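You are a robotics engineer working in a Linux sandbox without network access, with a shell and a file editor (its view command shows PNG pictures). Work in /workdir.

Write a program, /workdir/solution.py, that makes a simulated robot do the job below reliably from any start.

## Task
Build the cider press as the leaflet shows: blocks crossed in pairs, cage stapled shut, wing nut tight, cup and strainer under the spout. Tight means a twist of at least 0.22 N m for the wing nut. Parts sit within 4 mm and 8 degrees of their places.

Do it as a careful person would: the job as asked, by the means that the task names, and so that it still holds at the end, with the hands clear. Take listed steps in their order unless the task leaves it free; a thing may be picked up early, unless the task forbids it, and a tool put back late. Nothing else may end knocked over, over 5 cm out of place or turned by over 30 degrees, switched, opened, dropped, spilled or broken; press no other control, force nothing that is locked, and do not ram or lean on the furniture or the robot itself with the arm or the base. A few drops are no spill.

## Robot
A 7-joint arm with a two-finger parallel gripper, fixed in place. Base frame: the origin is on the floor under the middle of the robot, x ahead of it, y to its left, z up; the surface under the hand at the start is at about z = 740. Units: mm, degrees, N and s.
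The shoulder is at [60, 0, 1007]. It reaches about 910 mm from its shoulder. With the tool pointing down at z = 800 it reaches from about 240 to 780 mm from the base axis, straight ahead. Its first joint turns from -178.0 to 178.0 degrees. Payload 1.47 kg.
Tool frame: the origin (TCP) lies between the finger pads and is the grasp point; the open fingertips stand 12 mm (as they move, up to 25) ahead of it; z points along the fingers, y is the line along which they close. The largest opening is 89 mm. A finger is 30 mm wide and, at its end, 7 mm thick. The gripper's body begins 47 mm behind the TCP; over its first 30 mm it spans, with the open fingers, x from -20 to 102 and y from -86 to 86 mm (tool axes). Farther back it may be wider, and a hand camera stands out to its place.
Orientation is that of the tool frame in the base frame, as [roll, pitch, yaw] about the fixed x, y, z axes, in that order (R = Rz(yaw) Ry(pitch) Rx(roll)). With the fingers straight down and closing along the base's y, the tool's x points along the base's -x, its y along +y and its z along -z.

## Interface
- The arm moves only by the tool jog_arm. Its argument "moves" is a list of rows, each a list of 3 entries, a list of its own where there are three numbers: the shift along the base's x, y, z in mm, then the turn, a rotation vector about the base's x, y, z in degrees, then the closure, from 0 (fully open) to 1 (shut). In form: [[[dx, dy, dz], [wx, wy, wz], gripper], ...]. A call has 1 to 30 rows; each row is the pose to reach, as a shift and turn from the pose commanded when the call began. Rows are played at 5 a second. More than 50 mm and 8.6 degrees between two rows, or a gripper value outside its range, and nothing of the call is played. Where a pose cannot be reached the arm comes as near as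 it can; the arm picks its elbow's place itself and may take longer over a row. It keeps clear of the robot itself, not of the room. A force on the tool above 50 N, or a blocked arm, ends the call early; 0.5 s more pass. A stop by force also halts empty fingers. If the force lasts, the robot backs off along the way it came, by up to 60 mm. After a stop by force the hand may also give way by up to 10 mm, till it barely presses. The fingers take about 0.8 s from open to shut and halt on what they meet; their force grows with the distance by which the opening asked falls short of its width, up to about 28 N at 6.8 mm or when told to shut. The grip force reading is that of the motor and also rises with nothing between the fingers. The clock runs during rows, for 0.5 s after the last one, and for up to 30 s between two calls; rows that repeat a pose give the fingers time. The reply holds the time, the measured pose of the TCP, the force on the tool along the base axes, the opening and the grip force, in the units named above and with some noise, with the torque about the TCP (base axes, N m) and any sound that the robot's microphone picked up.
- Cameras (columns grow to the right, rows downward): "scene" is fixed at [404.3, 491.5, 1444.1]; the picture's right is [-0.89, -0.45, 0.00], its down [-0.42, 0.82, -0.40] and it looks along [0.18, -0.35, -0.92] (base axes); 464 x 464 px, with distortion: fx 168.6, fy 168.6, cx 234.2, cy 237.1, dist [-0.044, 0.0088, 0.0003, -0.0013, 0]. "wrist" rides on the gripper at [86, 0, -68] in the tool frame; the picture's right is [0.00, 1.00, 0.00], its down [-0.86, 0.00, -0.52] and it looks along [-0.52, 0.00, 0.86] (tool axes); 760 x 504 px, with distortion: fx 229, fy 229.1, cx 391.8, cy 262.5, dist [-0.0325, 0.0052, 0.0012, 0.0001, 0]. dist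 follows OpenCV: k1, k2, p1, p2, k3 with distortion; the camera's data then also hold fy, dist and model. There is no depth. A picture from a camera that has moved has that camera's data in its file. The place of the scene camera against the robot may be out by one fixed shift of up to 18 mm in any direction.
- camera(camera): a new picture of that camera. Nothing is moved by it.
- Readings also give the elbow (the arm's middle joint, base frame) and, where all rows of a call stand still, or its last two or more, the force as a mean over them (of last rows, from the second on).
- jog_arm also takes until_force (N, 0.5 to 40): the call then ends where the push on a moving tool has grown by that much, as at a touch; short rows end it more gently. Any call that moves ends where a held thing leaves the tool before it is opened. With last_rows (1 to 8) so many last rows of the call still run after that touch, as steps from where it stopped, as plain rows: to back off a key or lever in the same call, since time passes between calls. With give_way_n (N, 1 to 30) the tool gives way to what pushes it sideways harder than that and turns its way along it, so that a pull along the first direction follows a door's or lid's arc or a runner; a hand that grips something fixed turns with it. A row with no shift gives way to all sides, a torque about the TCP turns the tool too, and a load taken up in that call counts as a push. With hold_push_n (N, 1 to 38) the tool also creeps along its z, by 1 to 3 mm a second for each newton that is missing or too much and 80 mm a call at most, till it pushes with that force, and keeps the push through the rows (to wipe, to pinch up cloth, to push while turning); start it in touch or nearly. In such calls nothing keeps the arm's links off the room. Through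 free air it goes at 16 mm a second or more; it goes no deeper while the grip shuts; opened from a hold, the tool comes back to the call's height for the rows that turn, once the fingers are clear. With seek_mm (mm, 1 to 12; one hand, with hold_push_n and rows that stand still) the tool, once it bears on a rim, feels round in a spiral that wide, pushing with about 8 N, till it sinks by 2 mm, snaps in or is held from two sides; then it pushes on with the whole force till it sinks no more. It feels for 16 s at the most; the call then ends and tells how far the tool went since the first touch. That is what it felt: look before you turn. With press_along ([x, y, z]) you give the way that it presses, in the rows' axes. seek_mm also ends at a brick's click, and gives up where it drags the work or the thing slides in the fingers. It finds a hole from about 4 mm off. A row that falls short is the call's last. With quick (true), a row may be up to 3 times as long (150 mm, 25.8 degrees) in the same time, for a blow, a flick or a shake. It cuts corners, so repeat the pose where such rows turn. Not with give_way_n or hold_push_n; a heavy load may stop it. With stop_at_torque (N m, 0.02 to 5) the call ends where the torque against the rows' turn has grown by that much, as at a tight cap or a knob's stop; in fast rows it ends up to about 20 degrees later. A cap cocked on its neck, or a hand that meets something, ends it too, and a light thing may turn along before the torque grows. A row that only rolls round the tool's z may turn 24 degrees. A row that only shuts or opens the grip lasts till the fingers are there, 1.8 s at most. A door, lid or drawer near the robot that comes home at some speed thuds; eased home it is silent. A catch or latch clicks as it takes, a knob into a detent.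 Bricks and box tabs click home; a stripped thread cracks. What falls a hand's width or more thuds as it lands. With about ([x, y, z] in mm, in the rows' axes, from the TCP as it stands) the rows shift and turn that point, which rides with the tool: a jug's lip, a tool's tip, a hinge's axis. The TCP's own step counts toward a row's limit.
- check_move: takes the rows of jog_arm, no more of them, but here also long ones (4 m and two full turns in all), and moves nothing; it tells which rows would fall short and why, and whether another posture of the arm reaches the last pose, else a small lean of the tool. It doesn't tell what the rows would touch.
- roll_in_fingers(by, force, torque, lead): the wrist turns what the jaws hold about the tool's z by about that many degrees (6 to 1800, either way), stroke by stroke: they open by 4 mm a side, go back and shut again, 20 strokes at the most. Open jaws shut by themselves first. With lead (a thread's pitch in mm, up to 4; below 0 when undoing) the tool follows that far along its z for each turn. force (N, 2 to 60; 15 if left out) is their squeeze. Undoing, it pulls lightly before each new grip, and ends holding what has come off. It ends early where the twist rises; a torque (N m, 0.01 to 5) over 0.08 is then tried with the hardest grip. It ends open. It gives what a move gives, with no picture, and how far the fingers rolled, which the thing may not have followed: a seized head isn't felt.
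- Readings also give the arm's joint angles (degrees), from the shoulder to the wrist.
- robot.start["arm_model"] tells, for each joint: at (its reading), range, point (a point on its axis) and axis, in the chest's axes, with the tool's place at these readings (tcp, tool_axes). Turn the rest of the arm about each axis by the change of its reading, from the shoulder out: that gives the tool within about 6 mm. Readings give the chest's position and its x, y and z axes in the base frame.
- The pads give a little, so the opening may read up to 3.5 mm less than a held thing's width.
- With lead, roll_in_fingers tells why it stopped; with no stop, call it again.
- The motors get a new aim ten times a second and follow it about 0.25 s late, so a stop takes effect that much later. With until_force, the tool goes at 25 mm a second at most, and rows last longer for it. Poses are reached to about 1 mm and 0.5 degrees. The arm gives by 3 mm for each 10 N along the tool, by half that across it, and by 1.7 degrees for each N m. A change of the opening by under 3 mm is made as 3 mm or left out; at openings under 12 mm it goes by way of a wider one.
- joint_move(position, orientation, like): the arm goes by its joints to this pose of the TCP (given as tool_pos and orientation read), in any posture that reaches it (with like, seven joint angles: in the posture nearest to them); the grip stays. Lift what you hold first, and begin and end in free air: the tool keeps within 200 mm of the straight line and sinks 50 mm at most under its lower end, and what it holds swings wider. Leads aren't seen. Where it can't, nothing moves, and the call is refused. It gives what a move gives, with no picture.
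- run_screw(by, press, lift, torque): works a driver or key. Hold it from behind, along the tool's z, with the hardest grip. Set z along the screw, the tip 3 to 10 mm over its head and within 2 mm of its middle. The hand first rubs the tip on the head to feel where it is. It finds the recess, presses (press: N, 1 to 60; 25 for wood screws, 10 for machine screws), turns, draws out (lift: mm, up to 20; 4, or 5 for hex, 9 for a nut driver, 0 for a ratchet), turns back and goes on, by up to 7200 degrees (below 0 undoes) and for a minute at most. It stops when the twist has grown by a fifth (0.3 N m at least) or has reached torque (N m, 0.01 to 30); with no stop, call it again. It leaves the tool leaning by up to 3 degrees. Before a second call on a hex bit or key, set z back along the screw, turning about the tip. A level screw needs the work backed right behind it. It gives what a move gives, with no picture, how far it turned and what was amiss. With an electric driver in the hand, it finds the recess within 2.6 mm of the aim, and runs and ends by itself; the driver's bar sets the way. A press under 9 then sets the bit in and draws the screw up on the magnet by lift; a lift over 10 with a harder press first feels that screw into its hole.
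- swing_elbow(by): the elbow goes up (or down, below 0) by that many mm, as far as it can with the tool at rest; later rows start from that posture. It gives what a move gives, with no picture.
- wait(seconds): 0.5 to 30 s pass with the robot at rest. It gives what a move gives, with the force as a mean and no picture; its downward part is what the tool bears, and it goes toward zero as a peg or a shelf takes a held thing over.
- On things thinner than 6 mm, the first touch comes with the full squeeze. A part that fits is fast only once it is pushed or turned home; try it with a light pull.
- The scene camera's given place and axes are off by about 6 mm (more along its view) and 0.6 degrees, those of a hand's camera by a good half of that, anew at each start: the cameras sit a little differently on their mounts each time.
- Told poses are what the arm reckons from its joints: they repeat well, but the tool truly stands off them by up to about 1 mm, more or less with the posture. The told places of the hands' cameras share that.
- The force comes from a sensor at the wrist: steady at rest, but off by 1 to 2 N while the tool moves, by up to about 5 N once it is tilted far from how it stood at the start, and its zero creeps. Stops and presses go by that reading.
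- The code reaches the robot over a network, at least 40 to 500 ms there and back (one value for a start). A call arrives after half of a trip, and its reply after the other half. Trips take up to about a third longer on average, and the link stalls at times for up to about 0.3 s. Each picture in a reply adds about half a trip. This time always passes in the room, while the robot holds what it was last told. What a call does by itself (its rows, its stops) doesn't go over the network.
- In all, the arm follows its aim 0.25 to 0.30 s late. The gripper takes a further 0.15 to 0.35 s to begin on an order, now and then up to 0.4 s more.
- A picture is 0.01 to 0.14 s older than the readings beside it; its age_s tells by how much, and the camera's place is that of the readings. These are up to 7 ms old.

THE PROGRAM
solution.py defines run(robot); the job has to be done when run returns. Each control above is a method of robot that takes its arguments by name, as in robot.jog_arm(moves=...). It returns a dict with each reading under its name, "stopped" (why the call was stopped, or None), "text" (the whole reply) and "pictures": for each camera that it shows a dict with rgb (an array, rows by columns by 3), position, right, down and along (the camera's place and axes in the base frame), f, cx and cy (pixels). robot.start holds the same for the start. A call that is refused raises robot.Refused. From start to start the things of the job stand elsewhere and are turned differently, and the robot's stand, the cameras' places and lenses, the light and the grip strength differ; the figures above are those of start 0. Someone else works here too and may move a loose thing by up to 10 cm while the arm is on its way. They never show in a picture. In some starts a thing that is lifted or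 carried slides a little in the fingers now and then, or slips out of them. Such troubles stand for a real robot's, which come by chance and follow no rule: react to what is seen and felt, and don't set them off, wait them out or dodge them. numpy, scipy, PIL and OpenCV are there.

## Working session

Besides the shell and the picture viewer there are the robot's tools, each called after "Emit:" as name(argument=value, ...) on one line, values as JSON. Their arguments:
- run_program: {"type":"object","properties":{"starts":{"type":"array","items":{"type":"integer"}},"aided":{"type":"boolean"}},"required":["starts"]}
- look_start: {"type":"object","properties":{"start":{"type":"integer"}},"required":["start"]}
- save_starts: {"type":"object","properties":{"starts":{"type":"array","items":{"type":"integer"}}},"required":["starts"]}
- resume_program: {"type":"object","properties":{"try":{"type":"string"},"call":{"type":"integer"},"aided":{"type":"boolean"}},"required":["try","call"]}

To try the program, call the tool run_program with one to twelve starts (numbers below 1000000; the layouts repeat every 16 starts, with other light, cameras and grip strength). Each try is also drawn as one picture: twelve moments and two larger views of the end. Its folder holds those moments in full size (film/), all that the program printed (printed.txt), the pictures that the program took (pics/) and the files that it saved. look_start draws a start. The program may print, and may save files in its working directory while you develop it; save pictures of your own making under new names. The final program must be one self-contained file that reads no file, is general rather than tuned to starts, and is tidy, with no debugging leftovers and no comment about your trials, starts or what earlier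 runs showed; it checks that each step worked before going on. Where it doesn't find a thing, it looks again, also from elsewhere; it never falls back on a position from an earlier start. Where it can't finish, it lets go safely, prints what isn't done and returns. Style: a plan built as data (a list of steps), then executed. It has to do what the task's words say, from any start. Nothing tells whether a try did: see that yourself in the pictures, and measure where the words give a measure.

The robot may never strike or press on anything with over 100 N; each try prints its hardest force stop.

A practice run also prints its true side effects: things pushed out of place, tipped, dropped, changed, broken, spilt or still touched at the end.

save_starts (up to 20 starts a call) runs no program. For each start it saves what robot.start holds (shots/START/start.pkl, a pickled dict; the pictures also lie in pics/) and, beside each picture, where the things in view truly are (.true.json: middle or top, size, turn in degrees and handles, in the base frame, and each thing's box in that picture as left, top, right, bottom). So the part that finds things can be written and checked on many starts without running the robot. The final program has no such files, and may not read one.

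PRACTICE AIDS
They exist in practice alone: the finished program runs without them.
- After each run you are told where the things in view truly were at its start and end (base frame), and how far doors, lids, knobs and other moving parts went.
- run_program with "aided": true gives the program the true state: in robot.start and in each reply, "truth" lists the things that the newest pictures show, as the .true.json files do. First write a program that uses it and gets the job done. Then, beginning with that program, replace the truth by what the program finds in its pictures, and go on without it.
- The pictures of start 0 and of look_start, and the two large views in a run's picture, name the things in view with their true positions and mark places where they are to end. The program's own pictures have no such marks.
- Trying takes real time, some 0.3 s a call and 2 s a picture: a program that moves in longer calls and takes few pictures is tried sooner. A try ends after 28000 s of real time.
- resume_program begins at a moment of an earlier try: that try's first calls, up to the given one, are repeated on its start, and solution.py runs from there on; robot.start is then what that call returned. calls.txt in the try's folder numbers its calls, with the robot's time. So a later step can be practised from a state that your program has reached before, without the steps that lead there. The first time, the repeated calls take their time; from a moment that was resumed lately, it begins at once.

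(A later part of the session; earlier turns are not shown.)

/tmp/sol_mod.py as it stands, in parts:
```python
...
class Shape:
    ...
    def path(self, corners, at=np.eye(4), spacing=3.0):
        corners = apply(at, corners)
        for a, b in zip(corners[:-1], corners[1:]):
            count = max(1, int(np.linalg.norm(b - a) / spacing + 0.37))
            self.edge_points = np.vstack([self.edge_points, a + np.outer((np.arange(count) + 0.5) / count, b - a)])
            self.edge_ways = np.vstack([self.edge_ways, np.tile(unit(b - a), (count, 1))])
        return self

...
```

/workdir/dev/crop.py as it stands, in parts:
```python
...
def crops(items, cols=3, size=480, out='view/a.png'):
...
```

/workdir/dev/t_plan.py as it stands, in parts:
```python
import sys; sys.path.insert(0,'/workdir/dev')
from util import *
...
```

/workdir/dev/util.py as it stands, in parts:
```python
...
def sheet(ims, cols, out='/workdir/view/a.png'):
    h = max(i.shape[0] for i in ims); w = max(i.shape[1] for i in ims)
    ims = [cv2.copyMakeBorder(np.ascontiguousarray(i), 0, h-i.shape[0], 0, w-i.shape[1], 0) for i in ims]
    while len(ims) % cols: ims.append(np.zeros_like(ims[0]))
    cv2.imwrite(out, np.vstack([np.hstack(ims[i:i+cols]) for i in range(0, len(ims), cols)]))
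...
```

Emit:
run_program(starts=[0,1,2,3,4,5,6,7,8,9,11,15])

```text
start 0: the program ran to its end; ended at 1071 s after 601 calls; force stops 0; side effects: none; picture: runs/014_start0/film.png
truly, at the start (base frame, mm): drain disc middle [372.0, 309.0, 752.0], turned -131.0 degrees; half-moon board middle [335.0, 476.0, 753.0], turned -71.0 degrees; half-moon board middle [620.0, 414.0, 753.0], turned -69.0 degrees; press block middle [312.0, 597.0, 750.0], turned -106.0 degrees; press block middle [610.0, 553.0, 750.0], turned 90.0 degrees; press block middle [532.0, 255.0, 750.0], turned 117.0 degrees; press block middle [480.0, 608.0, 750.0], turned -95.0 degrees; press block middle [556.0, 605.0, 750.0], turned -100.0 degrees; press block middle [421.0, 597.0, 750.0], turned -108.0 degrees; cage half middle [671.0, 176.0, 787.0], turned -32.0 degrees; cage half middle [502.0, -143.0, 787.0], turned -77.0 degrees; cage staple middle [622.0, 20.0, 746.0], turned -90.0 degrees; cage staple middle [422.0, -407.0, 746.0], turned 127.0 degrees; red pressure plate middle [371.0, -278.0, 749.0], turned 67.0 degrees; thrust washer middle [304.0, -382.0, 750.0], turned -106.0 degrees; juice cup middle [342.0, -155.0, 767.0], turned -73.0 degrees
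truly, at the end (base frame, mm): half-moon board middle [461.0, 123.0, 867.0], turned 90.0 degrees; half-moon board middle [460.0, 56.0, 867.0], turned -90.0 degrees; press block middle [432.0, 91.0, 930.0], turned -91.0 degrees; press block middle [459.0, 61.0, 910.0], turned 179.0 degrees; press block middle [488.0, 89.0, 930.0], turned -92.0 degrees; press block middle [460.0, 118.0, 910.0], turned 179.0 degrees; cage half middle [460.0, 49.0, 891.0], turned -90.0 degrees; cage half middle [460.0, 132.0, 891.0], turned 90.0 degrees; cage staple middle [368.0, 91.0, 926.0], turned 91.0 degrees; cage staple middle [551.0, 91.0, 926.0], turned 90.0 degrees; red pressure plate middle [460.0, 89.0, 949.0], turned 66.0 degrees; thrust washer middle [460.0, 89.0, 960.0], turned -114.0 degrees; juice cup middle [460.0, -53.0, 783.0], turned -90.0 degrees; juice strainer middle [460.0, -42.0, 810.0], turned -73.0 degrees; wing nut middle [460.0, 90.0, 980.0], turned 44.0 degrees; staple holder middle [581.0, -320.0, 756.0], turned -90.0 degrees
staple 2: the staple has slid too far in the fingers
the wing nut is tight, -0.1 mm from the height that the leaflet gives it
the cider press is built

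start 1: the program ran to its end; ended at 955 s after 479 calls; force stops 0; side effects: none; picture: runs/014_start1/film.png
truly, at the start (base frame, mm): drain disc middle [272.0, 129.0, 752.0], turned -13.0 degrees; half-moon board middle [279.0, 286.0, 753.0], turned -88.0 degrees; half-moon board middle [463.0, 490.0, 753.0], turned 130.0 degrees; press block middle [482.0, 367.0, 750.0], turned -26.0 degrees; press block middle [295.0, 508.0, 750.0], turned -2.0 degrees; press block middle [276.0, 412.0, 750.0], turned -179.0 degrees; press block middle [519.0, 147.0, 750.0], turned -18.0 degrees; press block middle [706.0, 310.0, 750.0], turned -3.0 degrees; press block middle [707.0, 161.0, 750.0], turned -166.0 degrees; cage half middle [583.0, -61.0, 787.0], turned 7.0 degrees; cage half middle [343.0, -310.0, 787.0], turned 81.0 degrees; cage staple middle [397.0, -522.0, 746.0], turned -135.0 degrees; cage staple middle [565.0, -389.0, 746.0], turned 120.0 degrees; red pressure plate middle [527.0, -581.0, 749.0], turned 40.0 degrees; thrust washer middle [297.0, -582.0, 750.0], turned -121.0 degrees; juice cup middle [255.0, -135.0, 767.0], turned 142.0 degrees
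truly, at the end (base frame, mm): half-moon board middle [411.0, -26.0, 867.0], turned 90.0 degrees; half-moon board middle [411.0, -94.0, 867.0], turned -90.0 degrees; press block middle [411.0, -32.0, 910.0], turned 0.0 degrees; press block middle [412.0, -88.0, 910.0], turned 0.0 degrees; press block middle [382.0, -58.0, 890.0], turned -90.0 degrees; press block middle [438.0, -59.0, 890.0], turned 90.0 degrees; press block middle [438.0, -60.0, 930.0], turned -90.0 degrees; press block middle [383.0, -61.0, 930.0], turned 90.0 degrees; cage half middle [409.0, -19.0, 891.0], turned 90.0 degrees; cage half middle [411.0, -100.0, 891.0], turned -90.0 degrees; cage staple middle [533.0, 216.0, 746.0], turned 29.0 degrees; cage staple middle [648.0, 54.0, 746.0], turned -179.0 degrees; red pressure plate middle [527.0, -581.0, 749.0], turned 40.0 degrees; thrust washer middle [297.0, -582.0, 750.0], turned -121.0 degrees; juice cup middle [255.0, -135.0, 767.0], turned 142.0 degrees; juice strainer middle [377.0, -430.0, 748.0], turned 44.0 degrees
staple 1: the staple doesn't go into its place
staple 1: the staple has slid too far in the fingers
staple 1: the staple has slid too far in the fingers
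staple 1: the staple has slid too far in the fingers
not done: staple 1, staple 2, pressure plate, washer, wing nut, wing nut tight, cup, strainer

start 2: the program ran to its end; ended at 866 s after 449 calls; force stops 0; side effects: none; picture: runs/014_start2/film.png
truly, at the start (base frame, mm): drain disc middle [299.0, 283.0, 752.0], turned -154.0 degrees; half-moon board middle [494.0, 277.0, 753.0], turned 46.0 degrees; half-moon board middle [674.0, 545.0, 753.0], turned -151.0 degrees; press block middle [341.0, 470.0, 750.0], turned -89.0 degrees; press block middle [285.0, 547.0, 750.0], turned 83.0 degrees; press block middle [469.0, 466.0, 750.0], turned 153.0 degrees; press block middle [373.0, 656.0, 750.0], turned 32.0 degrees; press block middle [479.0, 567.0, 750.0], turned 4.0 degrees; press block middle [633.0, 378.0, 750.0], turned -175.0 degrees; cage half middle [683.0, 264.0, 787.0], turned 76.0 degrees; cage half middle [528.0, -160.0, 787.0], turned 109.0 degrees; cage staple middle [650.0, 35.0, 746.0], turned 141.0 degrees; cage staple middle [471.0, -403.0, 746.0], turned -178.0 degrees; red pressure plate middle [359.0, -312.0, 749.0], turned -178.0 degrees; thrust washer middle [389.0, -448.0, 750.0], turned -68.0 degrees; juice cup middle [319.0, 41.0, 767.0], turned 15.0 degrees
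truly, at the end (base frame, mm): half-moon board middle [461.0, 123.0, 867.0], turned 90.0 degrees; half-moon board middle [460.0, 55.0, 867.0], turned -89.0 degrees; press block middle [488.0, 91.0, 890.0], turned -90.0 degrees; press block middle [431.0, 91.0, 890.0], turned 90.0 degrees; press block middle [461.0, 118.0, 910.0], turned -180.0 degrees; press block middle [488.0, 90.0, 930.0], turned -90.0 degrees; press block middle [432.0, 91.0, 930.0], turned -90.0 degrees; press block middle [460.0, 62.0, 910.0], turned -180.0 degrees; cage half middle [460.0, 48.0, 891.0], turned -90.0 degrees; cage half middle [460.0, 132.0, 891.0], turned 90.0 degrees; cage staple middle [294.0, 367.0, 746.0], turned 91.0 degrees; cage staple middle [539.0, 381.0, 746.0], turned 87.0 degrees; red pressure plate middle [359.0, -312.0, 749.0], turned -178.0 degrees; thrust washer middle [389.0, -448.0, 750.0], turned -68.0 degrees; juice cup middle [319.0, 41.0, 767.0], turned 15.0 degrees; juice strainer middle [330.0, -150.0, 748.0], turned -95.0 degrees
half-moon board 2: the grip on the half-moon board failed
half-moon board 2: the grip on the half-moon board failed
staple 1: the staple has slid too far in the fingers
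staple 1: the staple has slid too far in the fingers
staple 1: the staple isn't where it was seen
staple 1: the staple isn't where it was seen
staple 1: the staple has slid too far in the fingers
staple 1: the staple has slid too far in the fingers
the staple has slid too far in the fingers
not done: staple 1, staple 2, pressure plate, washer, wing nut, wing nut tight, cup, strainer

start 3: the program ran to its end; ended at 860 s after 460 calls; force stops 5, the hardest at 136 N; side effects: none; picture: runs/014_start3/film.png
truly, at the start (base frame, mm): drain disc middle [293.0, 224.0, 752.0], turned 19.0 degrees; half-moon board middle [283.0, 392.0, 753.0], turned -94.0 degrees; half-moon board middle [471.0, 368.0, 753.0], turned 130.0 degrees; press block middle [247.0, 520.0, 750.0], turned -108.0 degrees; press block middle [303.0, 613.0, 750.0], turned -89.0 degrees; press block middle [345.0, 498.0, 750.0], turned -37.0 degrees; press block middle [591.0, 557.0, 750.0], turned 32.0 degrees; press block middle [503.0, 560.0, 750.0], turned -85.0 degrees; press block middle [687.0, 392.0, 750.0], turned 100.0 degrees; cage half middle [662.0, 184.0, 787.0], turned -25.0 degrees; cage half middle [494.0, -190.0, 787.0], turned -69.0 degrees; cage staple middle [238.0, -500.0, 746.0], turned 26.0 degrees; cage staple middle [421.0, -491.0, 746.0], turned 108.0 degrees; red pressure plate middle [402.0, -354.0, 749.0], turned 103.0 degrees; thrust washer middle [242.0, -435.0, 750.0], turned -119.0 degrees; juice cup middle [309.0, -224.0, 767.0], turned -138.0 degrees
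truly, at the end (base frame, mm): press block middle [409.0, 68.0, 910.0], turned 180.0 degrees; press block middle [437.0, 39.0, 930.0], turned -90.0 degrees; press block middle [409.0, 11.0, 910.0], turned -180.0 degrees; press block middle [382.0, 40.0, 930.0], turned -90.0 degrees; cage half middle [407.0, -1.0, 891.0], turned -89.0 degrees; cage half middle [407.0, 82.0, 891.0], turned 90.0 degrees; cage staple middle [497.0, 42.0, 926.0], turned 90.0 degrees; cage staple middle [835.0, -81.0, 746.0], turned -73.0 degrees; red pressure plate middle [402.0, -354.0, 749.0], turned 103.0 degrees; thrust washer middle [242.0, -435.0, 750.0], turned -119.0 degrees; juice cup middle [309.0, -224.0, 767.0], turned -138.0 degrees; juice strainer middle [211.0, -258.0, 748.0], turned 85.0 degrees; wing nut middle [235.0, -339.0, 758.0], turned -21.0 degrees; cider press leaflet middle [718.0, -394.0, 873.0], turned -89.0 degrees
staple 2: it slipped out of the fingers
staple 2: the staple has slid too far in the fingers
staple 2: it slipped out of the fingers
staple 2: the arm was held up on its way down
staple 2: the arm was held up on its way down
staple 2: the arm was held up on its way down
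staple 2: the arm was held up on its way down
staple 2: the arm was held up on its way down
not done: staple 2, pressure plate, washer, wing nut, wing nut tight, cup, strainer

start 4: the program ran to its end; ended at 1171 s after 602 calls; force stops 0; side effects: none; picture: runs/014_start4/film.png
truly, at the start (base frame, mm): drain disc middle [323.0, 186.0, 752.0], turned -85.0 degrees; half-moon board middle [590.0, 499.0, 753.0], turned -72.0 degrees; half-moon board middle [478.0, 298.0, 753.0], turned -144.0 degrees; press block middle [339.0, 363.0, 750.0], turned -97.0 degrees; press block middle [291.0, 490.0, 750.0], turned -108.0 degrees; press block middle [374.0, 541.0, 750.0], turned -82.0 degrees; press block middle [424.0, 495.0, 750.0], turned -95.0 degrees; press block middle [658.0, 286.0, 750.0], turned -12.0 degrees; press block middle [805.0, 285.0, 750.0], turned 146.0 degrees; cage half middle [699.0, 32.0, 787.0], turned 87.0 degrees; cage half middle [594.0, -187.0, 787.0], turned -43.0 degrees; cage staple middle [470.0, -408.0, 746.0], turned -73.0 degrees; cage staple middle [479.0, -336.0, 746.0], turned 99.0 degrees; red pressure plate middle [291.0, -366.0, 749.0], turned 38.0 degrees; thrust washer middle [394.0, -364.0, 750.0], turned -100.0 degrees; juice cup middle [406.0, -219.0, 768.0], turned 83.0 degrees
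truly, at the end (base frame, mm): half-moon board middle [460.0, -44.0, 867.0], turned -91.0 degrees; press block middle [461.0, -39.0, 910.0], turned 180.0 degrees; press block middle [461.0, 18.0, 910.0], turned 0.0 degrees; press block middle [432.0, -10.0, 929.0], turned -90.0 degrees; press block middle [488.0, -10.0, 930.0], turned 90.0 degrees; cage half middle [460.0, -51.0, 891.0], turned -90.0 degrees; cage half middle [460.0, 31.0, 891.0], turned 90.0 degrees; cage staple middle [369.0, -10.0, 926.0], turned 91.0 degrees; cage staple middle [551.0, -10.0, 926.0], turned 90.0 degrees; red pressure plate middle [460.0, -10.0, 949.0], turned 38.0 degrees; thrust washer middle [459.0, -11.0, 960.0], turned -167.0 degrees; juice cup middle [460.0, -154.0, 783.0], turned -90.0 degrees; juice strainer middle [460.0, -142.0, 810.0], turned -159.0 degrees; wing nut middle [460.0, -10.0, 980.0], turned -133.0 degrees; washer peg middle [395.0, -364.0, 748.0], turned -100.0 degrees; staple holder middle [580.0, -420.0, 756.0], turned -90.0 degrees
half-moon board 1: it slipped out of the fingers
cage half 2: it slipped out of the fingers
staple 2: the staple has slid too far in the fingers
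the wing nut is tight, -1.1 mm from the height that the leaflet gives it
the cider press is built

start 5: the program ran to its end; ended at 786 s after 435 calls; force stops 0; side effects: none; picture: runs/014_start5/film.png
truly, at the start (base frame, mm): drain disc middle [331.0, 29.0, 752.0], turned -87.0 degrees; half-moon board middle [347.0, 158.0, 753.0], turned -86.0 degrees; half-moon board middle [547.0, 174.0, 753.0], turned -90.0 degrees; press block middle [320.0, 281.0, 750.0], turned -141.0 degrees; press block middle [370.0, 372.0, 750.0], turned 13.0 degrees; press block middle [536.0, 95.0, 750.0], turned 172.0 degrees; press block middle [789.0, 85.0, 750.0], turned 28.0 degrees; press block middle [516.0, 274.0, 750.0], turned -73.0 degrees; press block middle [660.0, 368.0, 750.0], turned 107.0 degrees; cage half middle [661.0, -63.0, 787.0], turned 101.0 degrees; cage half middle [610.0, -253.0, 787.0], turned 155.0 degrees; cage staple middle [327.0, -443.0, 746.0], turned -2.0 degrees; cage staple middle [491.0, -663.0, 746.0], turned -25.0 degrees; red pressure plate middle [345.0, -540.0, 749.0], turned -115.0 degrees; thrust washer middle [455.0, -581.0, 750.0], turned -105.0 degrees; juice cup middle [518.0, -488.0, 767.0], turned -81.0 degrees
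truly, at the end (base frame, mm): 
block 3: the block has slid too far in the fingers
staple 1: the staple isn't where it was seen
staple 1: the staple isn't where it was seen
staple 1: the staple doesn't go into its place
the staple isn't where it was put
staple 1: the grip on the staple failed
staple 1: the grip on the staple failed
staple 1: the grip on the staple failed
staple 1: there is no safe grip on the staple
staple 1: the staple isn't where it was seen
not done: staple 1, staple 2, pressure plate, washer, wing nut, wing nut tight, cup, strainer

start 6: the program ran to its end; ended at 1159 s after 649 calls; force stops 0; side effects: none; picture: runs/014_start6/film.png
truly, at the start (base frame, mm): drain disc middle [356.0, 100.0, 752.0], turned -17.0 degrees; half-moon board middle [490.0, 450.0, 753.0], turned 85.0 degrees; half-moon board middle [335.0, 284.0, 753.0], turned -163.0 degrees; press block middle [290.0, 434.0, 750.0], turned 75.0 degrees; press block middle [370.0, 475.0, 750.0], turned -87.0 degrees; press block middle [525.0, 326.0, 750.0], turned 165.0 degrees; press block middle [568.0, 168.0, 750.0], turned 162.0 degrees; press block middle [629.0, 470.0, 750.0], turned -82.0 degrees; press block middle [699.0, 198.0, 750.0], turned -172.0 degrees; cage half middle [628.0, 15.0, 787.0], turned -109.0 degrees; cage half middle [510.0, -352.0, 787.0], turned -90.0 degrees; cage staple middle [338.0, -449.0, 746.0], turned 124.0 degrees; cage staple middle [316.0, -692.0, 746.0], turned -132.0 degrees; red pressure plate middle [447.0, -479.0, 749.0], turned -83.0 degrees; thrust washer middle [366.0, -616.0, 750.0], turned -53.0 degrees; juice cup middle [306.0, -273.0, 767.0], turned 0.0 degrees
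truly, at the end (base frame, mm): half-moon board middle [461.0, -144.0, 867.0], turned -90.0 degrees; half-moon board middle [462.0, -76.0, 867.0], turned 91.0 degrees; press block middle [488.0, -111.0, 890.0], turned -90.0 degrees; press block middle [461.0, -82.0, 910.0], turned -180.0 degrees; press block middle [460.0, -138.0, 910.0], turned 180.0 degrees; press block middle [433.0, -109.0, 890.0], turned -90.0 degrees; press block middle [488.0, -112.0, 930.0], turned -90.0 degrees; press block middle [432.0, -111.0, 930.0], turned 90.0 degrees; cage half middle [461.0, -69.0, 891.0], turned 91.0 degrees; cage half middle [460.0, -151.0, 891.0], turned -89.0 degrees; cage staple middle [551.0, 175.0, 746.0], turned -174.0 degrees; cage staple middle [552.0, -108.0, 926.0], turned -94.0 degrees; red pressure plate middle [447.0, -479.0, 749.0], turned -83.0 degrees; thrust washer middle [366.0, -616.0, 750.0], turned -53.0 degrees; juice cup middle [306.0, -273.0, 767.0], turned 0.0 degrees; juice strainer middle [265.0, -350.0, 748.0], turned -9.0 degrees
staple 1: the staple has slid too far in the fingers
staple 1: the staple isn't where it was seen
staple 1: the staple has slid too far in the fingers
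staple 2: the staple rest has been moved
staple 2: the staple has slid too far in the fingers
staple 2: the staple isn't where it was seen
staple 2: the staple isn't where it was seen
staple 2: the staple has slid too far in the fingers
staple 2: the staple doesn't go into its place
staple 2: the staple doesn't go into its place
not done: staple 2, pressure plate, washer, wing nut, wing nut tight, cup, strainer

start 7: the program ran to its end; ended at 424 s after 245 calls; force stops 0; side effects: none; picture: runs/014_start7/film.png
truly, at the start (base frame, mm): drain disc middle [266.0, 214.0, 752.0], turned 120.0 degrees; half-moon board middle [312.0, 388.0, 753.0], turned -74.0 degrees; half-moon board middle [730.0, 509.0, 753.0], turned 49.0 degrees; press block middle [462.0, 346.0, 750.0], turned -11.0 degrees; press block middle [223.0, 504.0, 750.0], turned -90.0 degrees; press block middle [441.0, 209.0, 750.0], turned -3.0 degrees; press block middle [301.0, 607.0, 750.0], turned -78.0 degrees; press block middle [578.0, 580.0, 750.0], turned -121.0 degrees; press block middle [702.0, 270.0, 750.0], turned 133.0 degrees; cage half middle [629.0, 83.0, 787.0], turned -10.0 degrees; cage half middle [455.0, -199.0, 787.0], turned 82.0 degrees; cage staple middle [382.0, -447.0, 746.0], turned -173.0 degrees; cage staple middle [552.0, -103.0, 746.0], turned 143.0 degrees; red pressure plate middle [412.0, -317.0, 749.0], turned -81.0 degrees; thrust washer middle [228.0, -466.0, 750.0], turned -81.0 degrees; juice cup middle [263.0, -43.0, 767.0], turned 77.0 degrees
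truly, at the end (base frame, mm): drain disc middle [410.0, 39.0, 856.0], turned 30.0 degrees; half-moon board middle [410.0, 73.0, 867.0], turned 91.0 degrees; half-moon board middle [730.0, 509.0, 753.0], turned 49.0 degrees; press block middle [462.0, 346.0, 750.0], turned -11.0 degrees; press block middle [223.0, 504.0, 750.0], turned -90.0 degrees; press block middle [441.0, 209.0, 750.0], turned -3.0 degrees; press block middle [301.0, 607.0, 750.0], turned -78.0 degrees; press block middle [578.0, 580.0, 750.0], turned -121.0 degrees; press block middle [702.0, 270.0, 750.0], turned 133.0 degrees; cage half middle [629.0, 83.0, 787.0], turned -10.0 degrees; cage half middle [455.0, -199.0, 787.0], turned 82.0 degrees; cage staple middle [382.0, -447.0, 746.0], turned -173.0 degrees; cage staple middle [552.0, -103.0, 746.0], turned 143.0 degrees; red pressure plate middle [412.0, -317.0, 749.0], turned -81.0 degrees; thrust washer middle [228.0, -466.0, 750.0], turned -81.0 degrees; juice cup middle [263.0, -43.0, 767.0], turned 77.0 degrees
half-moon board 2: no half-moon board is to be found
half-moon board 2: no half-moon board is to be found
half-moon board 2: no half-moon board is to be found
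half-moon board 2: no half-moon board is to be found
half-moon board 2: no half-moon board is to be found
half-moon board 2: no half-moon board is to be found
half-moon board 2: no half-moon board is to be found
half-moon board 2: no half-moon board is to be found
half-moon board 2: no half-moon board is to be found
not done: half-moon board 2, block 1, block 2, block 3, block 4, block 5, block 6, cage half 1, cage half 2, staple 1, staple 2, pressure plate, washer, wing nut, wing nut tight, cup, strainer

start 8: the program ran to its end; ended at 887 s after 520 calls; force stops 0; side effects: none; picture: runs/014_start8/film.png
truly, at the start (base frame, mm): drain disc middle [332.0, 183.0, 752.0], turned -93.0 degrees; half-moon board middle [350.0, 306.0, 753.0], turned -90.0 degrees; half-moon board middle [525.0, 257.0, 753.0], turned -94.0 degrees; press block middle [306.0, 399.0, 750.0], turned -179.0 degrees; press block middle [375.0, 492.0, 750.0], turned -105.0 degrees; press block middle [636.0, 436.0, 750.0], turned 84.0 degrees; press block middle [496.0, 476.0, 750.0], turned -45.0 degrees; press block middle [796.0, 154.0, 750.0], turned -147.0 degrees; press block middle [535.0, 380.0, 750.0], turned 178.0 degrees; cage half middle [534.0, 130.0, 787.0], turned 76.0 degrees; cage half middle [633.0, -54.0, 787.0], turned 24.0 degrees; cage staple middle [437.0, -563.0, 746.0], turned 9.0 degrees; cage staple middle [533.0, -352.0, 746.0], turned -107.0 degrees; red pressure plate middle [329.0, -409.0, 749.0], turned 97.0 degrees; thrust washer middle [313.0, -525.0, 750.0], turned -59.0 degrees; juice cup middle [342.0, -270.0, 767.0], turned 79.0 degrees
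truly, at the end (base frame, mm): drain disc middle [460.0, -61.0, 856.0], turned -173.0 degrees; half-moon board middle [461.0, -95.0, 867.0], turned -90.0 degrees; half-moon board middle [460.0, -26.0, 867.0], turned 90.0 degrees; press block middle [489.0, -58.0, 890.0], turned -90.0 degrees; press block middle [432.0, -60.0, 890.0], turned 90.0 degrees; press block middle [432.0, -60.0, 930.0], turned 89.0 degrees; press block middle [462.0, -88.0, 910.0], turned 0.0 degrees; press block middle [488.0, -60.0, 930.0], turned 90.0 degrees; press block middle [460.0, -32.0, 910.0], turned -180.0 degrees; cage half middle [459.0, -19.0, 891.0], turned 90.0 degrees; cage half middle [461.0, -102.0, 891.0], turned -90.0 degrees; cage staple middle [369.0, 217.0, 746.0], turned 119.0 degrees; red pressure plate middle [329.0, -409.0, 749.0], turned 97.0 degrees; thrust washer middle [313.0, -525.0, 750.0], turned -59.0 degrees; juice cup middle [342.0, -270.0, 767.0], turned 79.0 degrees; wing nut middle [470.0, -479.0, 758.0], turned -33.0 degrees
block 1: it slipped out of the fingers
block 1: the block isn't where it was seen
staple 2: it slipped out of the fingers
staple 2: it slipped out of the fingers
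staple 2: the staple doesn't go into its place
the staple isn't where it was put
staple 2: the staple isn't where it was seen
staple 2: there is no safe grip on the staple
staple 2: the staple has slid too far in the fingers
the staple isn't where it was put
not done: staple 2, pressure plate, washer, wing nut, wing nut tight, cup, strainer

start 9: the program ran to its end; ended at 950 s after 538 calls; force stops 0; side effects: none; picture: runs/014_start9/film.png
truly, at the start (base frame, mm): drain disc middle [353.0, 153.0, 752.0], turned 94.0 degrees; half-moon board middle [373.0, 320.0, 753.0], turned -178.0 degrees; half-moon board middle [646.0, 386.0, 753.0], turned -84.0 degrees; press block middle [478.0, 308.0, 750.0], turned 133.0 degrees; press block middle [455.0, 433.0, 750.0], turned -104.0 degrees; press block middle [730.0, 512.0, 750.0], turned 163.0 degrees; press block middle [303.0, 382.0, 750.0], turned -96.0 degrees; press block middle [469.0, 563.0, 750.0], turned 87.0 degrees; press block middle [520.0, 172.0, 750.0], turned -167.0 degrees; cage half middle [755.0, 32.0, 787.0], turned -167.0 degrees; cage half middle [593.0, -298.0, 787.0], turned -90.0 degrees; cage staple middle [375.0, -433.0, 746.0], turned 58.0 degrees; cage staple middle [434.0, -293.0, 746.0], turned 77.0 degrees; red pressure plate middle [660.0, -526.0, 749.0], turned 83.0 degrees; thrust washer middle [490.0, -399.0, 750.0], turned -122.0 degrees; juice cup middle [663.0, -187.0, 767.0], turned -10.0 degrees
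truly, at the end (base frame, mm): 
half-moon board 2: it slipped out of the fingers
staple 1: it slipped out of the fingers
staple 1: the staple has slid too far in the fingers
staple 1: the staple has slid too far in the fingers
staple 2: the staple has slid too far in the fingers
the staple isn't where it was put
staple 2: the staple isn't where it was seen
staple 2: the staple has slid too far in the fingers
staple 2: the staple has slid too far in the fingers
staple 2: there is no safe grip on the staple
staple 2: there is no safe grip on the staple
staple 2: there is no safe grip on the staple
staple 2: there is no safe grip on the staple
staple 2: there is no safe grip on the staple
not done: staple 2, pressure plate, washer, wing nut, wing nut tight, cup, strainer

start 11: the program ran to its end; ended at 818 s after 440 calls; force stops 0; side effects: none; picture: runs/014_start11/film.png
truly, at the start (base frame, mm): drain disc middle [364.0, 224.0, 752.0], turned 167.0 degrees; half-moon board middle [357.0, 356.0, 753.0], turned -91.0 degrees; half-moon board middle [803.0, 246.0, 753.0], turned -82.0 degrees; press block middle [296.0, 571.0, 750.0], turned 77.0 degrees; press block middle [386.0, 445.0, 750.0], turned 14.0 degrees; press block middle [383.0, 541.0, 750.0], turned -146.0 degrees; press block middle [747.0, 436.0, 750.0], turned -97.0 degrees; press block middle [504.0, 510.0, 750.0], turned -84.0 degrees; press block middle [576.0, 417.0, 750.0], turned 81.0 degrees; cage half middle [567.0, 191.0, 787.0], turned 88.0 degrees; cage half middle [664.0, 56.0, 787.0], turned -66.0 degrees; cage staple middle [309.0, -315.0, 746.0], turned 47.0 degrees; cage staple middle [453.0, -428.0, 746.0], turned -145.0 degrees; red pressure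 plate middle [580.0, -270.0, 749.0], turned -17.0 degrees; thrust washer middle [351.0, -479.0, 750.0], turned -101.0 degrees; juice cup middle [434.0, -313.0, 767.0], turned 134.0 degrees
truly, at the end (base frame, mm): press block middle [463.0, 17.0, 910.0], turned -180.0 degrees; press block middle [488.0, -10.0, 930.0], turned -90.0 degrees; press block middle [432.0, -10.0, 930.0], turned -90.0 degrees; press block middle [461.0, -38.0, 910.0], turned -180.0 degrees; cage half middle [459.0, 32.0, 891.0], turned 90.0 degrees; cage half middle [461.0, -51.0, 891.0], turned -90.0 degrees; cage staple middle [506.0, 260.0, 746.0], turned -61.0 degrees; cage staple middle [604.0, -421.0, 768.0], turned 89.0 degrees; red pressure plate middle [580.0, -270.0, 749.0], turned -17.0 degrees; juice cup middle [434.0, -313.0, 767.0], turned 134.0 degrees; juice strainer middle [467.0, -603.0, 748.0], turned -89.0 degrees; wing nut middle [612.0, -511.0, 758.0], turned 69.0 degrees; staple holder middle [581.0, -420.0, 756.0], turned -90.0 degrees; cider press leaflet middle [785.0, -431.0, 873.0], turned -89.0 degrees
staple 1: the staple is off its place
staple 1: the grip on the staple failed
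staple 1: the staple has slid too far in the fingers
staple 1: the staple has slid too far in the fingers
staple 1: the staple has slid too far in the fingers
not done: staple 1, staple 2, pressure plate, washer, wing nut, wing nut tight, cup, strainer

start 15: the program ran to its end; ended at 1047 s after 576 calls; force stops 0; side effects: none; picture: runs/014_start15/film.png
truly, at the start (base frame, mm): drain disc middle [463.0, 191.0, 752.0], turned 109.0 degrees; half-moon board middle [469.0, 365.0, 753.0], turned 116.0 degrees; half-moon board middle [611.0, 278.0, 753.0], turned 168.0 degrees; press block middle [363.0, 405.0, 750.0], turned -92.0 degrees; press block middle [410.0, 514.0, 750.0], turned -144.0 degrees; press block middle [298.0, 527.0, 750.0], turned 96.0 degrees; press block middle [524.0, 518.0, 750.0], turned -120.0 degrees; press block middle [639.0, 422.0, 750.0], turned -96.0 degrees; press block middle [726.0, 457.0, 750.0], turned -21.0 degrees; cage half middle [726.0, 39.0, 787.0], turned 173.0 degrees; cage half middle [600.0, -272.0, 787.0], turned -90.0 degrees; cage staple middle [459.0, -556.0, 746.0], turned 62.0 degrees; cage staple middle [673.0, -168.0, 746.0], turned -134.0 degrees; red pressure plate middle [508.0, -388.0, 749.0], turned -65.0 degrees; thrust washer middle [461.0, -489.0, 750.0], turned -106.0 degrees; juice cup middle [371.0, -188.0, 767.0], turned 123.0 degrees
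truly, at the end (base frame, mm): half-moon board middle [511.0, -44.0, 867.0], turned -89.0 degrees; press block middle [511.0, 18.0, 910.0], turned -180.0 degrees; press block middle [511.0, -38.0, 910.0], turned -180.0 degrees; press block middle [483.0, -9.0, 930.0], turned 90.0 degrees; press block middle [539.0, -9.0, 930.0], turned -89.0 degrees; cage half middle [510.0, -51.0, 891.0], turned -90.0 degrees; cage half middle [511.0, 31.0, 891.0], turned 90.0 degrees; cage staple middle [420.0, -10.0, 926.0], turned 89.0 degrees; cage staple middle [602.0, -10.0, 926.0], turned -91.0 degrees; red pressure plate middle [511.0, -11.0, 949.0], turned -67.0 degrees; thrust washer middle [510.0, -11.0, 960.0], turned -113.0 degrees; juice cup middle [510.0, -153.0, 783.0], turned -90.0 degrees; juice strainer middle [510.0, -143.0, 810.0], turned -146.0 degrees; wing nut middle [510.0, -10.0, 980.0], turned -118.0 degrees; staple holder middle [632.0, -420.0, 756.0], turned -90.0 degrees; cider press leaflet middle [834.0, -333.0, 873.0], turned -88.0 degrees
block 1: it slipped out of the fingers
staple 2: it slipped out of the fingers
the wing nut is tight, -0.7 mm from the height that the leaflet gives it
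the cider press is built
```

```bash
cd /workdir
awk '/STEP staple 2/,0' runs/014_start3/log.txt | cut -c1-230 | head -90
```

```text
[348] STEP staple 2 t=620 real=1459
[352]  take staple [ 432.1 -488.   739.9] 108 lean -50 -> 40 skew 0 cost 6.8 
[356]    locate  staple [ 0.7  0.1 -0.1] [-0.   0.  -0.6] sup 0.62
[357]    jog_arm {'until_force': 8} [ 439.6 -484.7  768.7] F [0.5 0.4 0.2] gap 57.3 
[359]    jog_arm  [ 440.3 -484.8  813.3] F [ 0.5  0.4 -0.2] gap 24.3 stopped in row 4: the held thing left the tool; the commanded pose is now the measured one
[359] SETBACK in grasp : it slipped out of the fingers
[362]    update ('staple', array([ 440.4, -485.5]), array([ 432.4, -488.5]), False, True)
[364]  take staple [ 431.4 -489.   740. ] 109 lean -50 -> 40 skew 0 cost 6.5 
[368]    locate  staple [ 1.3 -0.2 -0.1] [ 0.   0.  -0.9] sup 0.60
[369]    jog_arm {'until_force': 8} [ 439.4 -486.4  768.2] F [0.7 0.6 0.2] gap 57.0 
[372]   gap 35.8 of 35
[374]    locate HELD staple [ 0.2 -0.1  0.4] [ 0.2  5.1 -0.3] sup 0.80
[376]    locate HELD staple [ 0.7 -0.  -0.6] [ 0.   0.4 -0. ] sup 0.83
[376]    locate  staple rest [-0.3  0.2 -0.3] [ 0.   0.  -0.2] sup 0.57
[376] SETBACK in lower : the staple has slid too far in the fingers
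[378] REFUSED joint_move it found no way there; nothing moved
[381]    locate HELD staple [-15.1  -0.3  14.6] [ 0.1  0.1 -0.2] sup 0.75
[383]    locate HELD staple [ 1.5 -0.  -1. ] [-0.2  0.1  0.3] sup 0.65
[385]    jog_arm {'until_force': 8} [656.2 -35.2 787.7] F [ 0.5  0.3 -0.5] gap 35.8 
[385]   lowered, short by [0.2 0.1 0.4] [-0.  0. -0.] offset [-0.1 -0.8  0.2]
[388]    locate  staple [ 3.7  3.  -1. ] [ 0.8  1.1 -4.9] sup 0.89
[389]   placed off [ 3.5  3.  -1.4] [ 0.8  1.1 -4.9]
[391]  take staple [657.6 -37.8 738.6] 145 lean 0 -> 0 skew 0 cost 0.0 RELAY
[395]    locate  staple [ 0.7 -0.1 -0.1] [-0.   0.  -1.7] sup 0.63
[396]    jog_arm {'until_force': 8} [658.3 -38.1 764.4] F [0.5 0.6 0.5] gap 57.3 
[399]   gap 35.8 of 35
[401]    locate HELD staple [ 0.1  0.1 -0.3] [-0.5 -2.1  0.3] sup 0.50
[403]    locate HELD staple [ 0.2  0.4 -0. ] [-0.1  0.9 -0.3] sup 0.64
[405]    jog_arm {'until_force': 8} [487.5 412.2 765.3] F [ 0.4  0.2 -0.4] gap 35.8 
[405]   lowered, short by [-0.3  0.   0.2] [-0.   0.1 -0.2] offset [ 0.3 -1.1  0.6]
[408]    locate  staple [-0.1  0.8 -1.4] [ 0.8 -0.1 -1.1] sup 0.65
[409]   placed off [ 0.2  0.8 -1.6] [ 0.8 -0.2 -0.8]
[411]  take staple [488.4 411.3 738.4] 59 lean -55 -> 35 skew 0 cost 5.7 
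[415]    locate  staple [-0.3  0.1 -0.1] [0.  0.  0.7] sup 0.62
[416]    jog_arm {'until_force': 8} [495.4 407.6 766.5] F [0.6 0.7 0.2] gap 57.3 
[419]   gap 35.8 of 35
[420]    joint_move  [ 601.4 -183.8 1072.4] F [-2.3 -6.5  0.5] gap 0.0 the held thing left the tool; the commanded pose is now the measured one heard: thud
[420] SETBACK in travel : it slipped out of the fingers
[424]    update ('staple', array([ 601.7, -184.6]), array([849.7, -78.8]), np.False_, True)
[424]  take staple [849.7 -78.8 740. ] 108 lean -20 -> -20 skew 0 cost 2.3 RELAY
[427]    jog_arm  [834.6 -76.5 838.8] F [-3.9  0.7  1.5] gap 56.3 stopped in row 11: the force on the tool passed its limit at 131 N (the readings are from after the stop); the commanded pose is now the measured one
[427] SETBACK in take : the arm was held up on its way down
[432]  take staple [850.6 -78.4 740. ] 107 lean -20 -> -20 skew 0 cost 2.5 RELAY
[435]    jog_arm  [826.7 -74.4 845.7] F [-2.5  0.6 -0.9] gap 56.3 stopped in row 11: the force on the tool passed its limit at 105 N (the readings are from after the stop); the commanded pose is now the measured one
[435] SETBACK in take : the arm was held up on its way down
[440]  take staple [850.7 -78.2 740. ] 107 lean -20 -> -20 skew 0 cost 2.5 RELAY
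[443]    jog_arm  [827.2 -74.3 847.9] F [0.5 0.3 0.2] gap 56.3 stopped in row 11: the force on the tool passed its limit at 82 N (the readings are from after the stop); the commanded pose is now the measured one
[443] SETBACK in take : the arm was held up on its way down
[448]  take staple [850.9 -78.  740. ] 107 lean -20 -> -20 skew 0 cost 2.5 RELAY
[451]    jog_arm  [827.6 -74.6 844.6] F [ 0.4  0.4 -0.2] gap 56.3 stopped in row 11: the force on the tool passed its limit at 119 N (the readings are from after the stop); the commanded pose is now the measured one
[451] SETBACK in take : the arm was held up on its way down
[456]  take staple [850.4 -78.5 740. ] 106 lean -20 -> -20 skew 0 cost 2.1 RELAY
[459]    jog_arm  [827.9 -75.1 845. ] F [-2.4  0.4  0.5] gap 56.3 stopped in row 11: the force on the tool passed its limit at 136 N (the readings are from after the stop); the commanded pose is now the measured one
[459] SETBACK in take : the arm was held up on its way down
[460] END real=1891
```

```bash
cd /workdir; awk '/STEP staple 1/,0' runs/014_start1/log.txt | cut -c1-200 | head -120
```

```text
[258] STEP staple 1 t=516 real=1183
[262]  take staple [ 388.2 -512.9  740.1] -136 lean 0 -> 0 skew 0 cost 0.0 RELAY
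[266]    locate  staple [ 1.5  0.2 -0.1] [ 0.  -0.  -1.9] sup 0.54
[267]    jog_arm {'until_force': 8} [ 388.5 -512.6  765.6] F [ 0.2 -0.2  0.6] gap 56.8 
[270]   gap 36.0 of 35
[272]    locate HELD staple [-5.1 -0.   5.8] [ 0.1  5.4 -0.6] sup 0.78
[274]    locate HELD staple [ 0.5  0.1 -0.4] [ 0.1  1.3 -0.2] sup 0.83
[276]    jog_arm {'until_force': 8} [489.6 295.5 769.9] F [ 0.1 -0.2 -0.1] gap 36.0 
[276]   lowered, short by [-0.4 -0.5  0.5] [-0.   0.1 -0.2] offset [0.8 1.1 0.7]
[279]    locate  staple [-3.3  1.5 -1.5] [ 1.9  4.  -2.3] sup 0.70
[280]   placed off [-2.8  2.  -1.9] [ 1.9  4.  -2.1]
[282]  take staple [494.3 294.  738.1] 58 lean -59 -> 35 skew 0 cost 5.1 
[286]    locate  staple [ 0.7 -0.4  0.1] [0.  0.  1.9] sup 0.47
[287]    jog_arm {'until_force': 8} [504.  287.9 765.5] F [-1.9  0.7  2.6] gap 57.3 
[290]   gap 36.0 of 35
[292]    locate HELD staple [2.4 0.1 2.3] [-0.6 -0.6  0.6] sup 0.75
[294]    locate HELD staple [ 0.5 -0.  -0.5] [ 0.2 -0.8 -0.2] sup 0.85
[294]    locate  staple rest [ 0.2 -0.3  0. ] [ 0. -0.  0.] sup 0.71
[296]    jog_arm {'until_force': 8} [ 531.8 -471.3  808.7] F [ 0.2 -1.  -1.4] gap 36.0 
[296]   lowered, short by [ 0.3  0.5 -1. ] [ 0.2  0.  -0.1] offset [0.7 0.9 0.4]
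[299]    locate  staple [ 1.4 -0.6 -1. ] [ 0.5  0.2 -0.1] sup 0.77
[299]    locate  staple rest [-0.3 -0.1 -0. ] [ 0. -0.  0.] sup 0.66
[300]   placed off [ 1.4 -1.  -0. ] [ 0.3  0.2 -0. ]
[300]  take staple [ 560.6 -471.   781.4] 90 lean 24 -> 24 skew 0 cost 0.8 
[304]    locate  staple [ 0.9 -0.2  0.1] [ 0.2  0.  -0.2] sup 0.59
[305]    jog_arm {'until_force': 8} [ 550.  -472.8  803.3] F [ 0.1 -0.9 -0.5] gap 57.3 
[308]   gap 36.0 of 35
[310]    locate HELD staple [-4.7 -0.1 11.1] [-0.2 24.9  0.1] sup 0.59
[312]    locate HELD staple [ 1.  -0.1  0.4] [ 0.3 -0.  -0.3] sup 0.49
[314]    jog_arm {'until_force': 8} [524.3 -59.4 979.4] F [-0.9  1.1  2.6] gap 36.0 stopped in row 6: the force on the tool changed by as much as was asked; the commanded pose now lies on the row's li
[316]    locate HELD staple [-0.3 -0.   0.3] [ 0.   0.4 -0.1] sup 0.70
[318]    jog_arm {'until_force': 8} [524.9 -59.5 977.9] F [-1.   0.8  2.1] gap 36.0 stopped in row 6: the force on the tool changed by as much as was asked; the commanded pose now lies on the row's li
[320]    locate HELD staple [ 0.  -0.  -0.6] [ 0.1  0.2 -0.1] sup 0.57
[322]    jog_arm {'until_force': 8} [525.5 -58.1 971.8] F [-2.1  1.   3.3] gap 36.0 stopped in row 8: the force on the tool changed by as much as was asked; the commanded pose now lies on the row's li
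[324]    locate HELD staple [ 0.  0. -0.] [0.  0.3 0. ] sup 0.65
[326]    jog_arm {'until_force': 8} [523.  -57.8 979.3] F [-1.1  0.9  2.7] gap 36.0 stopped in row 6: the force on the tool changed by as much as was asked; the commanded pose now lies on the row's li
[328]    locate HELD staple [-0.3 -0.1  0.3] [ 0.1  0.1 -0. ] sup 0.61
[330]    jog_arm {'until_force': 8} [525.8 -56.8 979.2] F [-0.9  1.   2.6] gap 36.0 stopped in row 6: the force on the tool changed by as much as was asked; the commanded pose now lies on the row's li
[332]    locate HELD staple [ 0.2  0.1 -0.1] [-0.   0.4  0.1] sup 0.65
[334]    jog_arm {'until_force': 8} [524.4 -59.8 978.9] F [-1.2  1.   2.9] gap 36.0 stopped in row 6: the force on the tool changed by as much as was asked; the commanded pose now lies on the row's li
[335] SETBACK in lower : the staple doesn't go into its place
[338]    locate HELD staple [-1.4 -0.1  1.5] [ 0.  -0.9 -0.1] sup 0.71
[340]    locate HELD staple [-2.9  0.   2.9] [-0.1  3.8  0.2] sup 0.74
[342]    jog_arm {'until_force': 8} [545.9 193.2 776.9] F [-1.3 -0.2  0.1] gap 36.0 
[342]   lowered, short by [-0.  -0.1  0.1] [-0.2  0.   0.1] offset [0.6 0.8 0.7]
[345]    locate  staple [ 2.4 -2.1 -0.3] [-0.5 -0.8 -0.1] sup 0.65
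[346]   placed off [ 2.5 -2.  -0.3] [-0.3 -0.9 -0.1]
[348]  take staple [540.3 206.9 739.7] 30 lean -54 -> 35 skew 0 cost 5.7 
[352]    locate  staple [-0.7 -0.  -0.1] [0. 0. 2.] sup 0.70
[353]    jog_arm {'until_force': 8} [543.3 198.9 767.9] F [-1.6 -0.4  1. ] gap 57.3 
[356]   gap 36.0 of 35
[358]    locate HELD staple [ 0.5 -0.1  0.2] [-0.2  3.   0.1] sup 0.65
[360]    locate HELD staple [ 0.6 -0.3 -0.4] [-0.1  0.5 -0. ] sup 0.75
[360]    locate  staple rest [ 0.2 -0.4  0.1] [0. 0. 0.] sup 0.59
[362]    jog_arm {'until_force': 8} [ 530.6 -470.6  803.2] F [ 0.2 -1.1 -1.4] gap 36.0 
[362]   lowered, short by [ 0.3  0.2 -0.4] [ 0.2  0.3 -0.1] offset [0.4 0.8 0.5]
[365]    locate  staple [ 1.1  1.  -1.1] [ 0.1  0.9 -0.2] sup 0.86
[365]    locate  staple rest [ 0.3 -0.2 -0.1] [ 0.  -0.  -0.1] sup 0.60
[366]   placed off [ 0.5  1.  -0.5] [-0.   0.6  0. ]
[366]  take staple [ 560.  -469.3  780.9] 90 lean 23 -> 24 skew 0 cost 0.8 
[370]    locate  staple [ 0.4  0.2 -0. ] [-0.1  0.8 -0.2] sup 0.62
[371]    jog_arm {'until_force': 8} [ 549.5 -469.9  803.4] F [ 0.2 -1.1 -0.4] gap 57.3 
[374]   gap 36.0 of 35
[376]    locate HELD staple [-1.2  0.2  1.3] [ 0.   0.8 -0.1] sup 0.64
[378]    locate HELD staple [-3.4 -0.1 10.4] [ 0.1 28.7 -0.1] sup 0.67
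[378] SETBACK in lower : the staple has slid too far in the fingers
[381]    locate HELD staple [-3.  -0.2  3.3] [-0.2 -0.4  0.1] sup 0.75
[383]    locate HELD staple [-0.3 -0.   0.3] [ 0.  -0.2 -0. ] sup 0.81
[385]    jog_arm {'until_force': 8} [546.1 193.1 776.4] F [-1.  -0.2  0.2] gap 36.0 
[385]   lowered, short by [-0.3  0.1 -0.1] [0.1 0.1 0. ] offset [0.9 0.7 0.8]
[388]    locate  staple [ 0.8 -5.8 -0.5] [ -2.    1.3 -11.7] sup 0.63
[389]   placed off [ 1.2 -6.  -0.5] [ -2.1   1.2 -11.7]
[391]  take staple [539.  202.9 739.5] 18 lean -49 -> 40 skew 0 cost 6.0 
[395]    locate  staple [ 0.7  0.  -0.1] [0.  0.  2.5] sup 0.70
[396]    jog_arm {'until_force': 8} [542.4 195.3 767.9] F [-1.5 -0.4  0.6] gap 57.3 
[399]   gap 36.5 of 35
[401]    locate HELD staple [ 1.2  0.1 -0.4] [ 0.4 -0.7 -0.3] sup 0.50
[403]    locate HELD staple [ 0.5 -0.2 -0.4] [ 0.  -0.  -0.1] sup 0.62
[403]    locate  staple rest [-0.  -0.5  0.2] [0.  0.  0.1] sup 0.60
[405]    jog_arm {'until_force': 8} [ 531.7 -470.9  804. ] F [ 0.2 -1.3 -1.8] gap 36.5 
[405]   lowered, short by [-0.2  0.  -0.4] [0.1 0.  0.3] offset [0.4 0.9 0.8]
[408]    locate  staple [ 2.  -0.5 -1.3] [0.4 1.  0.8] sup 0.78
[408]    locate  staple rest [ 0.2 -0.1 -0.4] [-0. -0. -0.] sup 0.69
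[409]   placed off [ 2.1 -0.6 -0.6] [0.2 0.9 0.6]
[409]  take staple [ 561.5 -470.8  780.7] 90 lean 23 -> 24 skew 0 cost 0.8 
[413]    locate  staple [ 0.5 -0.3 -0.1] [ 0.2  0.6 -1.4] sup 0.62
[414]    jog_arm {'until_force': 8} [ 550.7 -472.4  803. ] F [ 0.3 -0.8 -0.5] gap 57.3 
[417]   gap 36.0 of 35
[419]    locate HELD staple [-1.   0.1  1.6] [ 0.1  1.2 -0.1] sup 0.68
[421]    locate HELD staple [-3.4 -0.2 10.5] [-0.1 28.6  0.1] sup 0.54
[421] SETBACK in lower : the staple has slid too far in the fingers
[424]    locate HELD staple [-1.1 -0.1  0.7] [-0.1 -0.4  0. ] sup 0.66
[426]    locate HELD staple [-0.3  0.   0.4] [-0.1 -0.   0.1] sup 0.65
[428]    jog_arm {'until_force': 8} [546.5 192.6 773.9] F [-1.1 -0.4  0.1] gap 36.0 
[428]   lowered, short by [-0.3  0.6 -0.6] [ 0.  -0.5  0. ] offset [0.7 0.6 1. ]
[431]    locate  staple [ 2.2 -3.7 -1.4] [-0.8 -0.7 -0.6] sup 0.60
[432]   placed off [ 2.2 -4.3 -0.7] [-0.8 -0.3 -0.6]
[436]  take staple [ 574.5 -381.6  740.1] 120 lean 0 -> 0 skew 0 cost 0.0 RELAY
[440]    locate  staple [ 1.7 -0.5 -0.1] [-0.   0.   0.1] sup 0.57
[441]    jog_arm {'until_force': 8} [ 575.7 -382.9  765.9] F [-0.1 -0.4  0.3] gap 57.3 
[444]   gap 36.0 of 35
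[446]    locate HELD staple [-1.6 -0.5  2.4] [-0.5  8.7 -0.5] sup 0.93
[448]    locate HELD staple [ 0.2 -0.1 -0.1] [-0.1  0.8  0. ] sup 0.76
[450]    jog_arm {'until_force': 8} [646.9  57.6 767.8] F [-0.2 -0.6 -0.6] gap 36.0 
[450]   lowered, short by [-0.5 -0.2 -0.4] [-0.   0.1  0. ] offset [0.6 0.7 0.7]
[453]    locate  staple [-0.6 -0.6 -1.1] [-3.5  0.1  0.1] sup 0.63
[454]   placed off [-0.1 -0.4 -0.7] [-3.4  0.   0. ]
[456]  take staple [647.8  63.8 739.3] -180 lean -58 -> 35 skew 0 cost 4.7 
[460]    locate  staple [-0.2 -3.1 -0.1] [-0.1 -0.   0.5] sup 0.60
[461]    jog_arm {'until_force': 8} [647.4  70.4 766.9] F [0.2 0.7 1.6] gap 57.3 
[464]   gap 36.0 of 35
[466]    locate HELD staple [ 0.9 -0.  -2. ] [-0.3  3.1  0.2] sup 0.65
[468]    locate HELD staple [-2.7 -0.2  5.8] [-0.2  8.9  0.2] sup 0.70
[468]    locate  staple rest [-0.1 -0.3  0.1] [0.  0.1 0. ] sup 0.77
[468] SETBACK in lower : the staple has slid too far in the fingers
[471]    locate HELD staple [ 0.5 -0.2 -0.2] [ 0.1 -0.3 -0.2] sup 0.85
[473]    locate HELD staple [-0.4 -0.4  0.4] [-0.2  0.1 -0.1] sup 0.85
[475]    jog_arm {'until_force': 8} [647.1  68.5 772.5] F [0.3 0.4 0.6] gap 36.0 
[475]   lowered, short by [-0.7 -0.6  0.2] [ 0.1 -0.1  0.1] offset [0.5 0.8 1. ]
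[478]    locate  staple [ 1.3  2.  -0.6] [1.  0.9 1.5] sup 0.80
```

```bash
cd /workdir; cat > dev/crops.py <<'E'
# usage: crops.py dir n1 n2 ... : crops round the green overlay of f<n>_*.jpg
import sys,glob,cv2,numpy as np
sys.path.insert(0,'/workdir/dev'); from util import sheet
ims=[]; d=None; R=150
for a in sys.argv[1:]:
    if a.startswith('R'): R=int(a[1:]); continue
    if '_start' in a: d=a; continue
    n,_,pat=a.partition(':')
    for f in sorted(glob.glob(f'/workdir/runs/{d}/f{int(n):03d}_*{pat}*.jpg'))[:1 if not pat else 3]:
        im=cv2.imread(f); i=im.astype(int); m=(i[...,1]-i[...,0]>110)&(i[...,1]-i[...,2]>110)
        y,x=np.nonzero(m); cy,cx=(int(np.median(y)),int(np.median(x))) if len(y) else (im.shape[0]//2,im.shape[1]//2)
        cy=min(max(cy,R),im.shape[0]-R); cx=min(max(cx,R),im.shape[1]-R)
        c=cv2.resize(im[cy-R:cy+R,cx-R:cx+R],(400,400),interpolation=cv2.INTER_CUBIC); cv2.putText(c,d[4:]+' '+f.split('/')[-1][1:-4],(4,16),0,0.5,(0,0,255),2); ims.append(c)
sheet(ims,min(4,len(ims)))
E
python3 dev/crops.py 014_start1 310:held 312:held 320:held 376:held 378:held 381:held 419:held 421:held 466:held 468:held 272:held 292:held; ls runs/014_start3/film runs/014_start3/pics | tail -12
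```

```text
486_wrist.json
486_wrist.png
488_wrist.json
488_wrist.png
495_wrist.json
495_wrist.png
497_wrist.json
497_wrist.png
503_wrist.json
503_wrist.png
505_wrist.json
505_wrist.png
```

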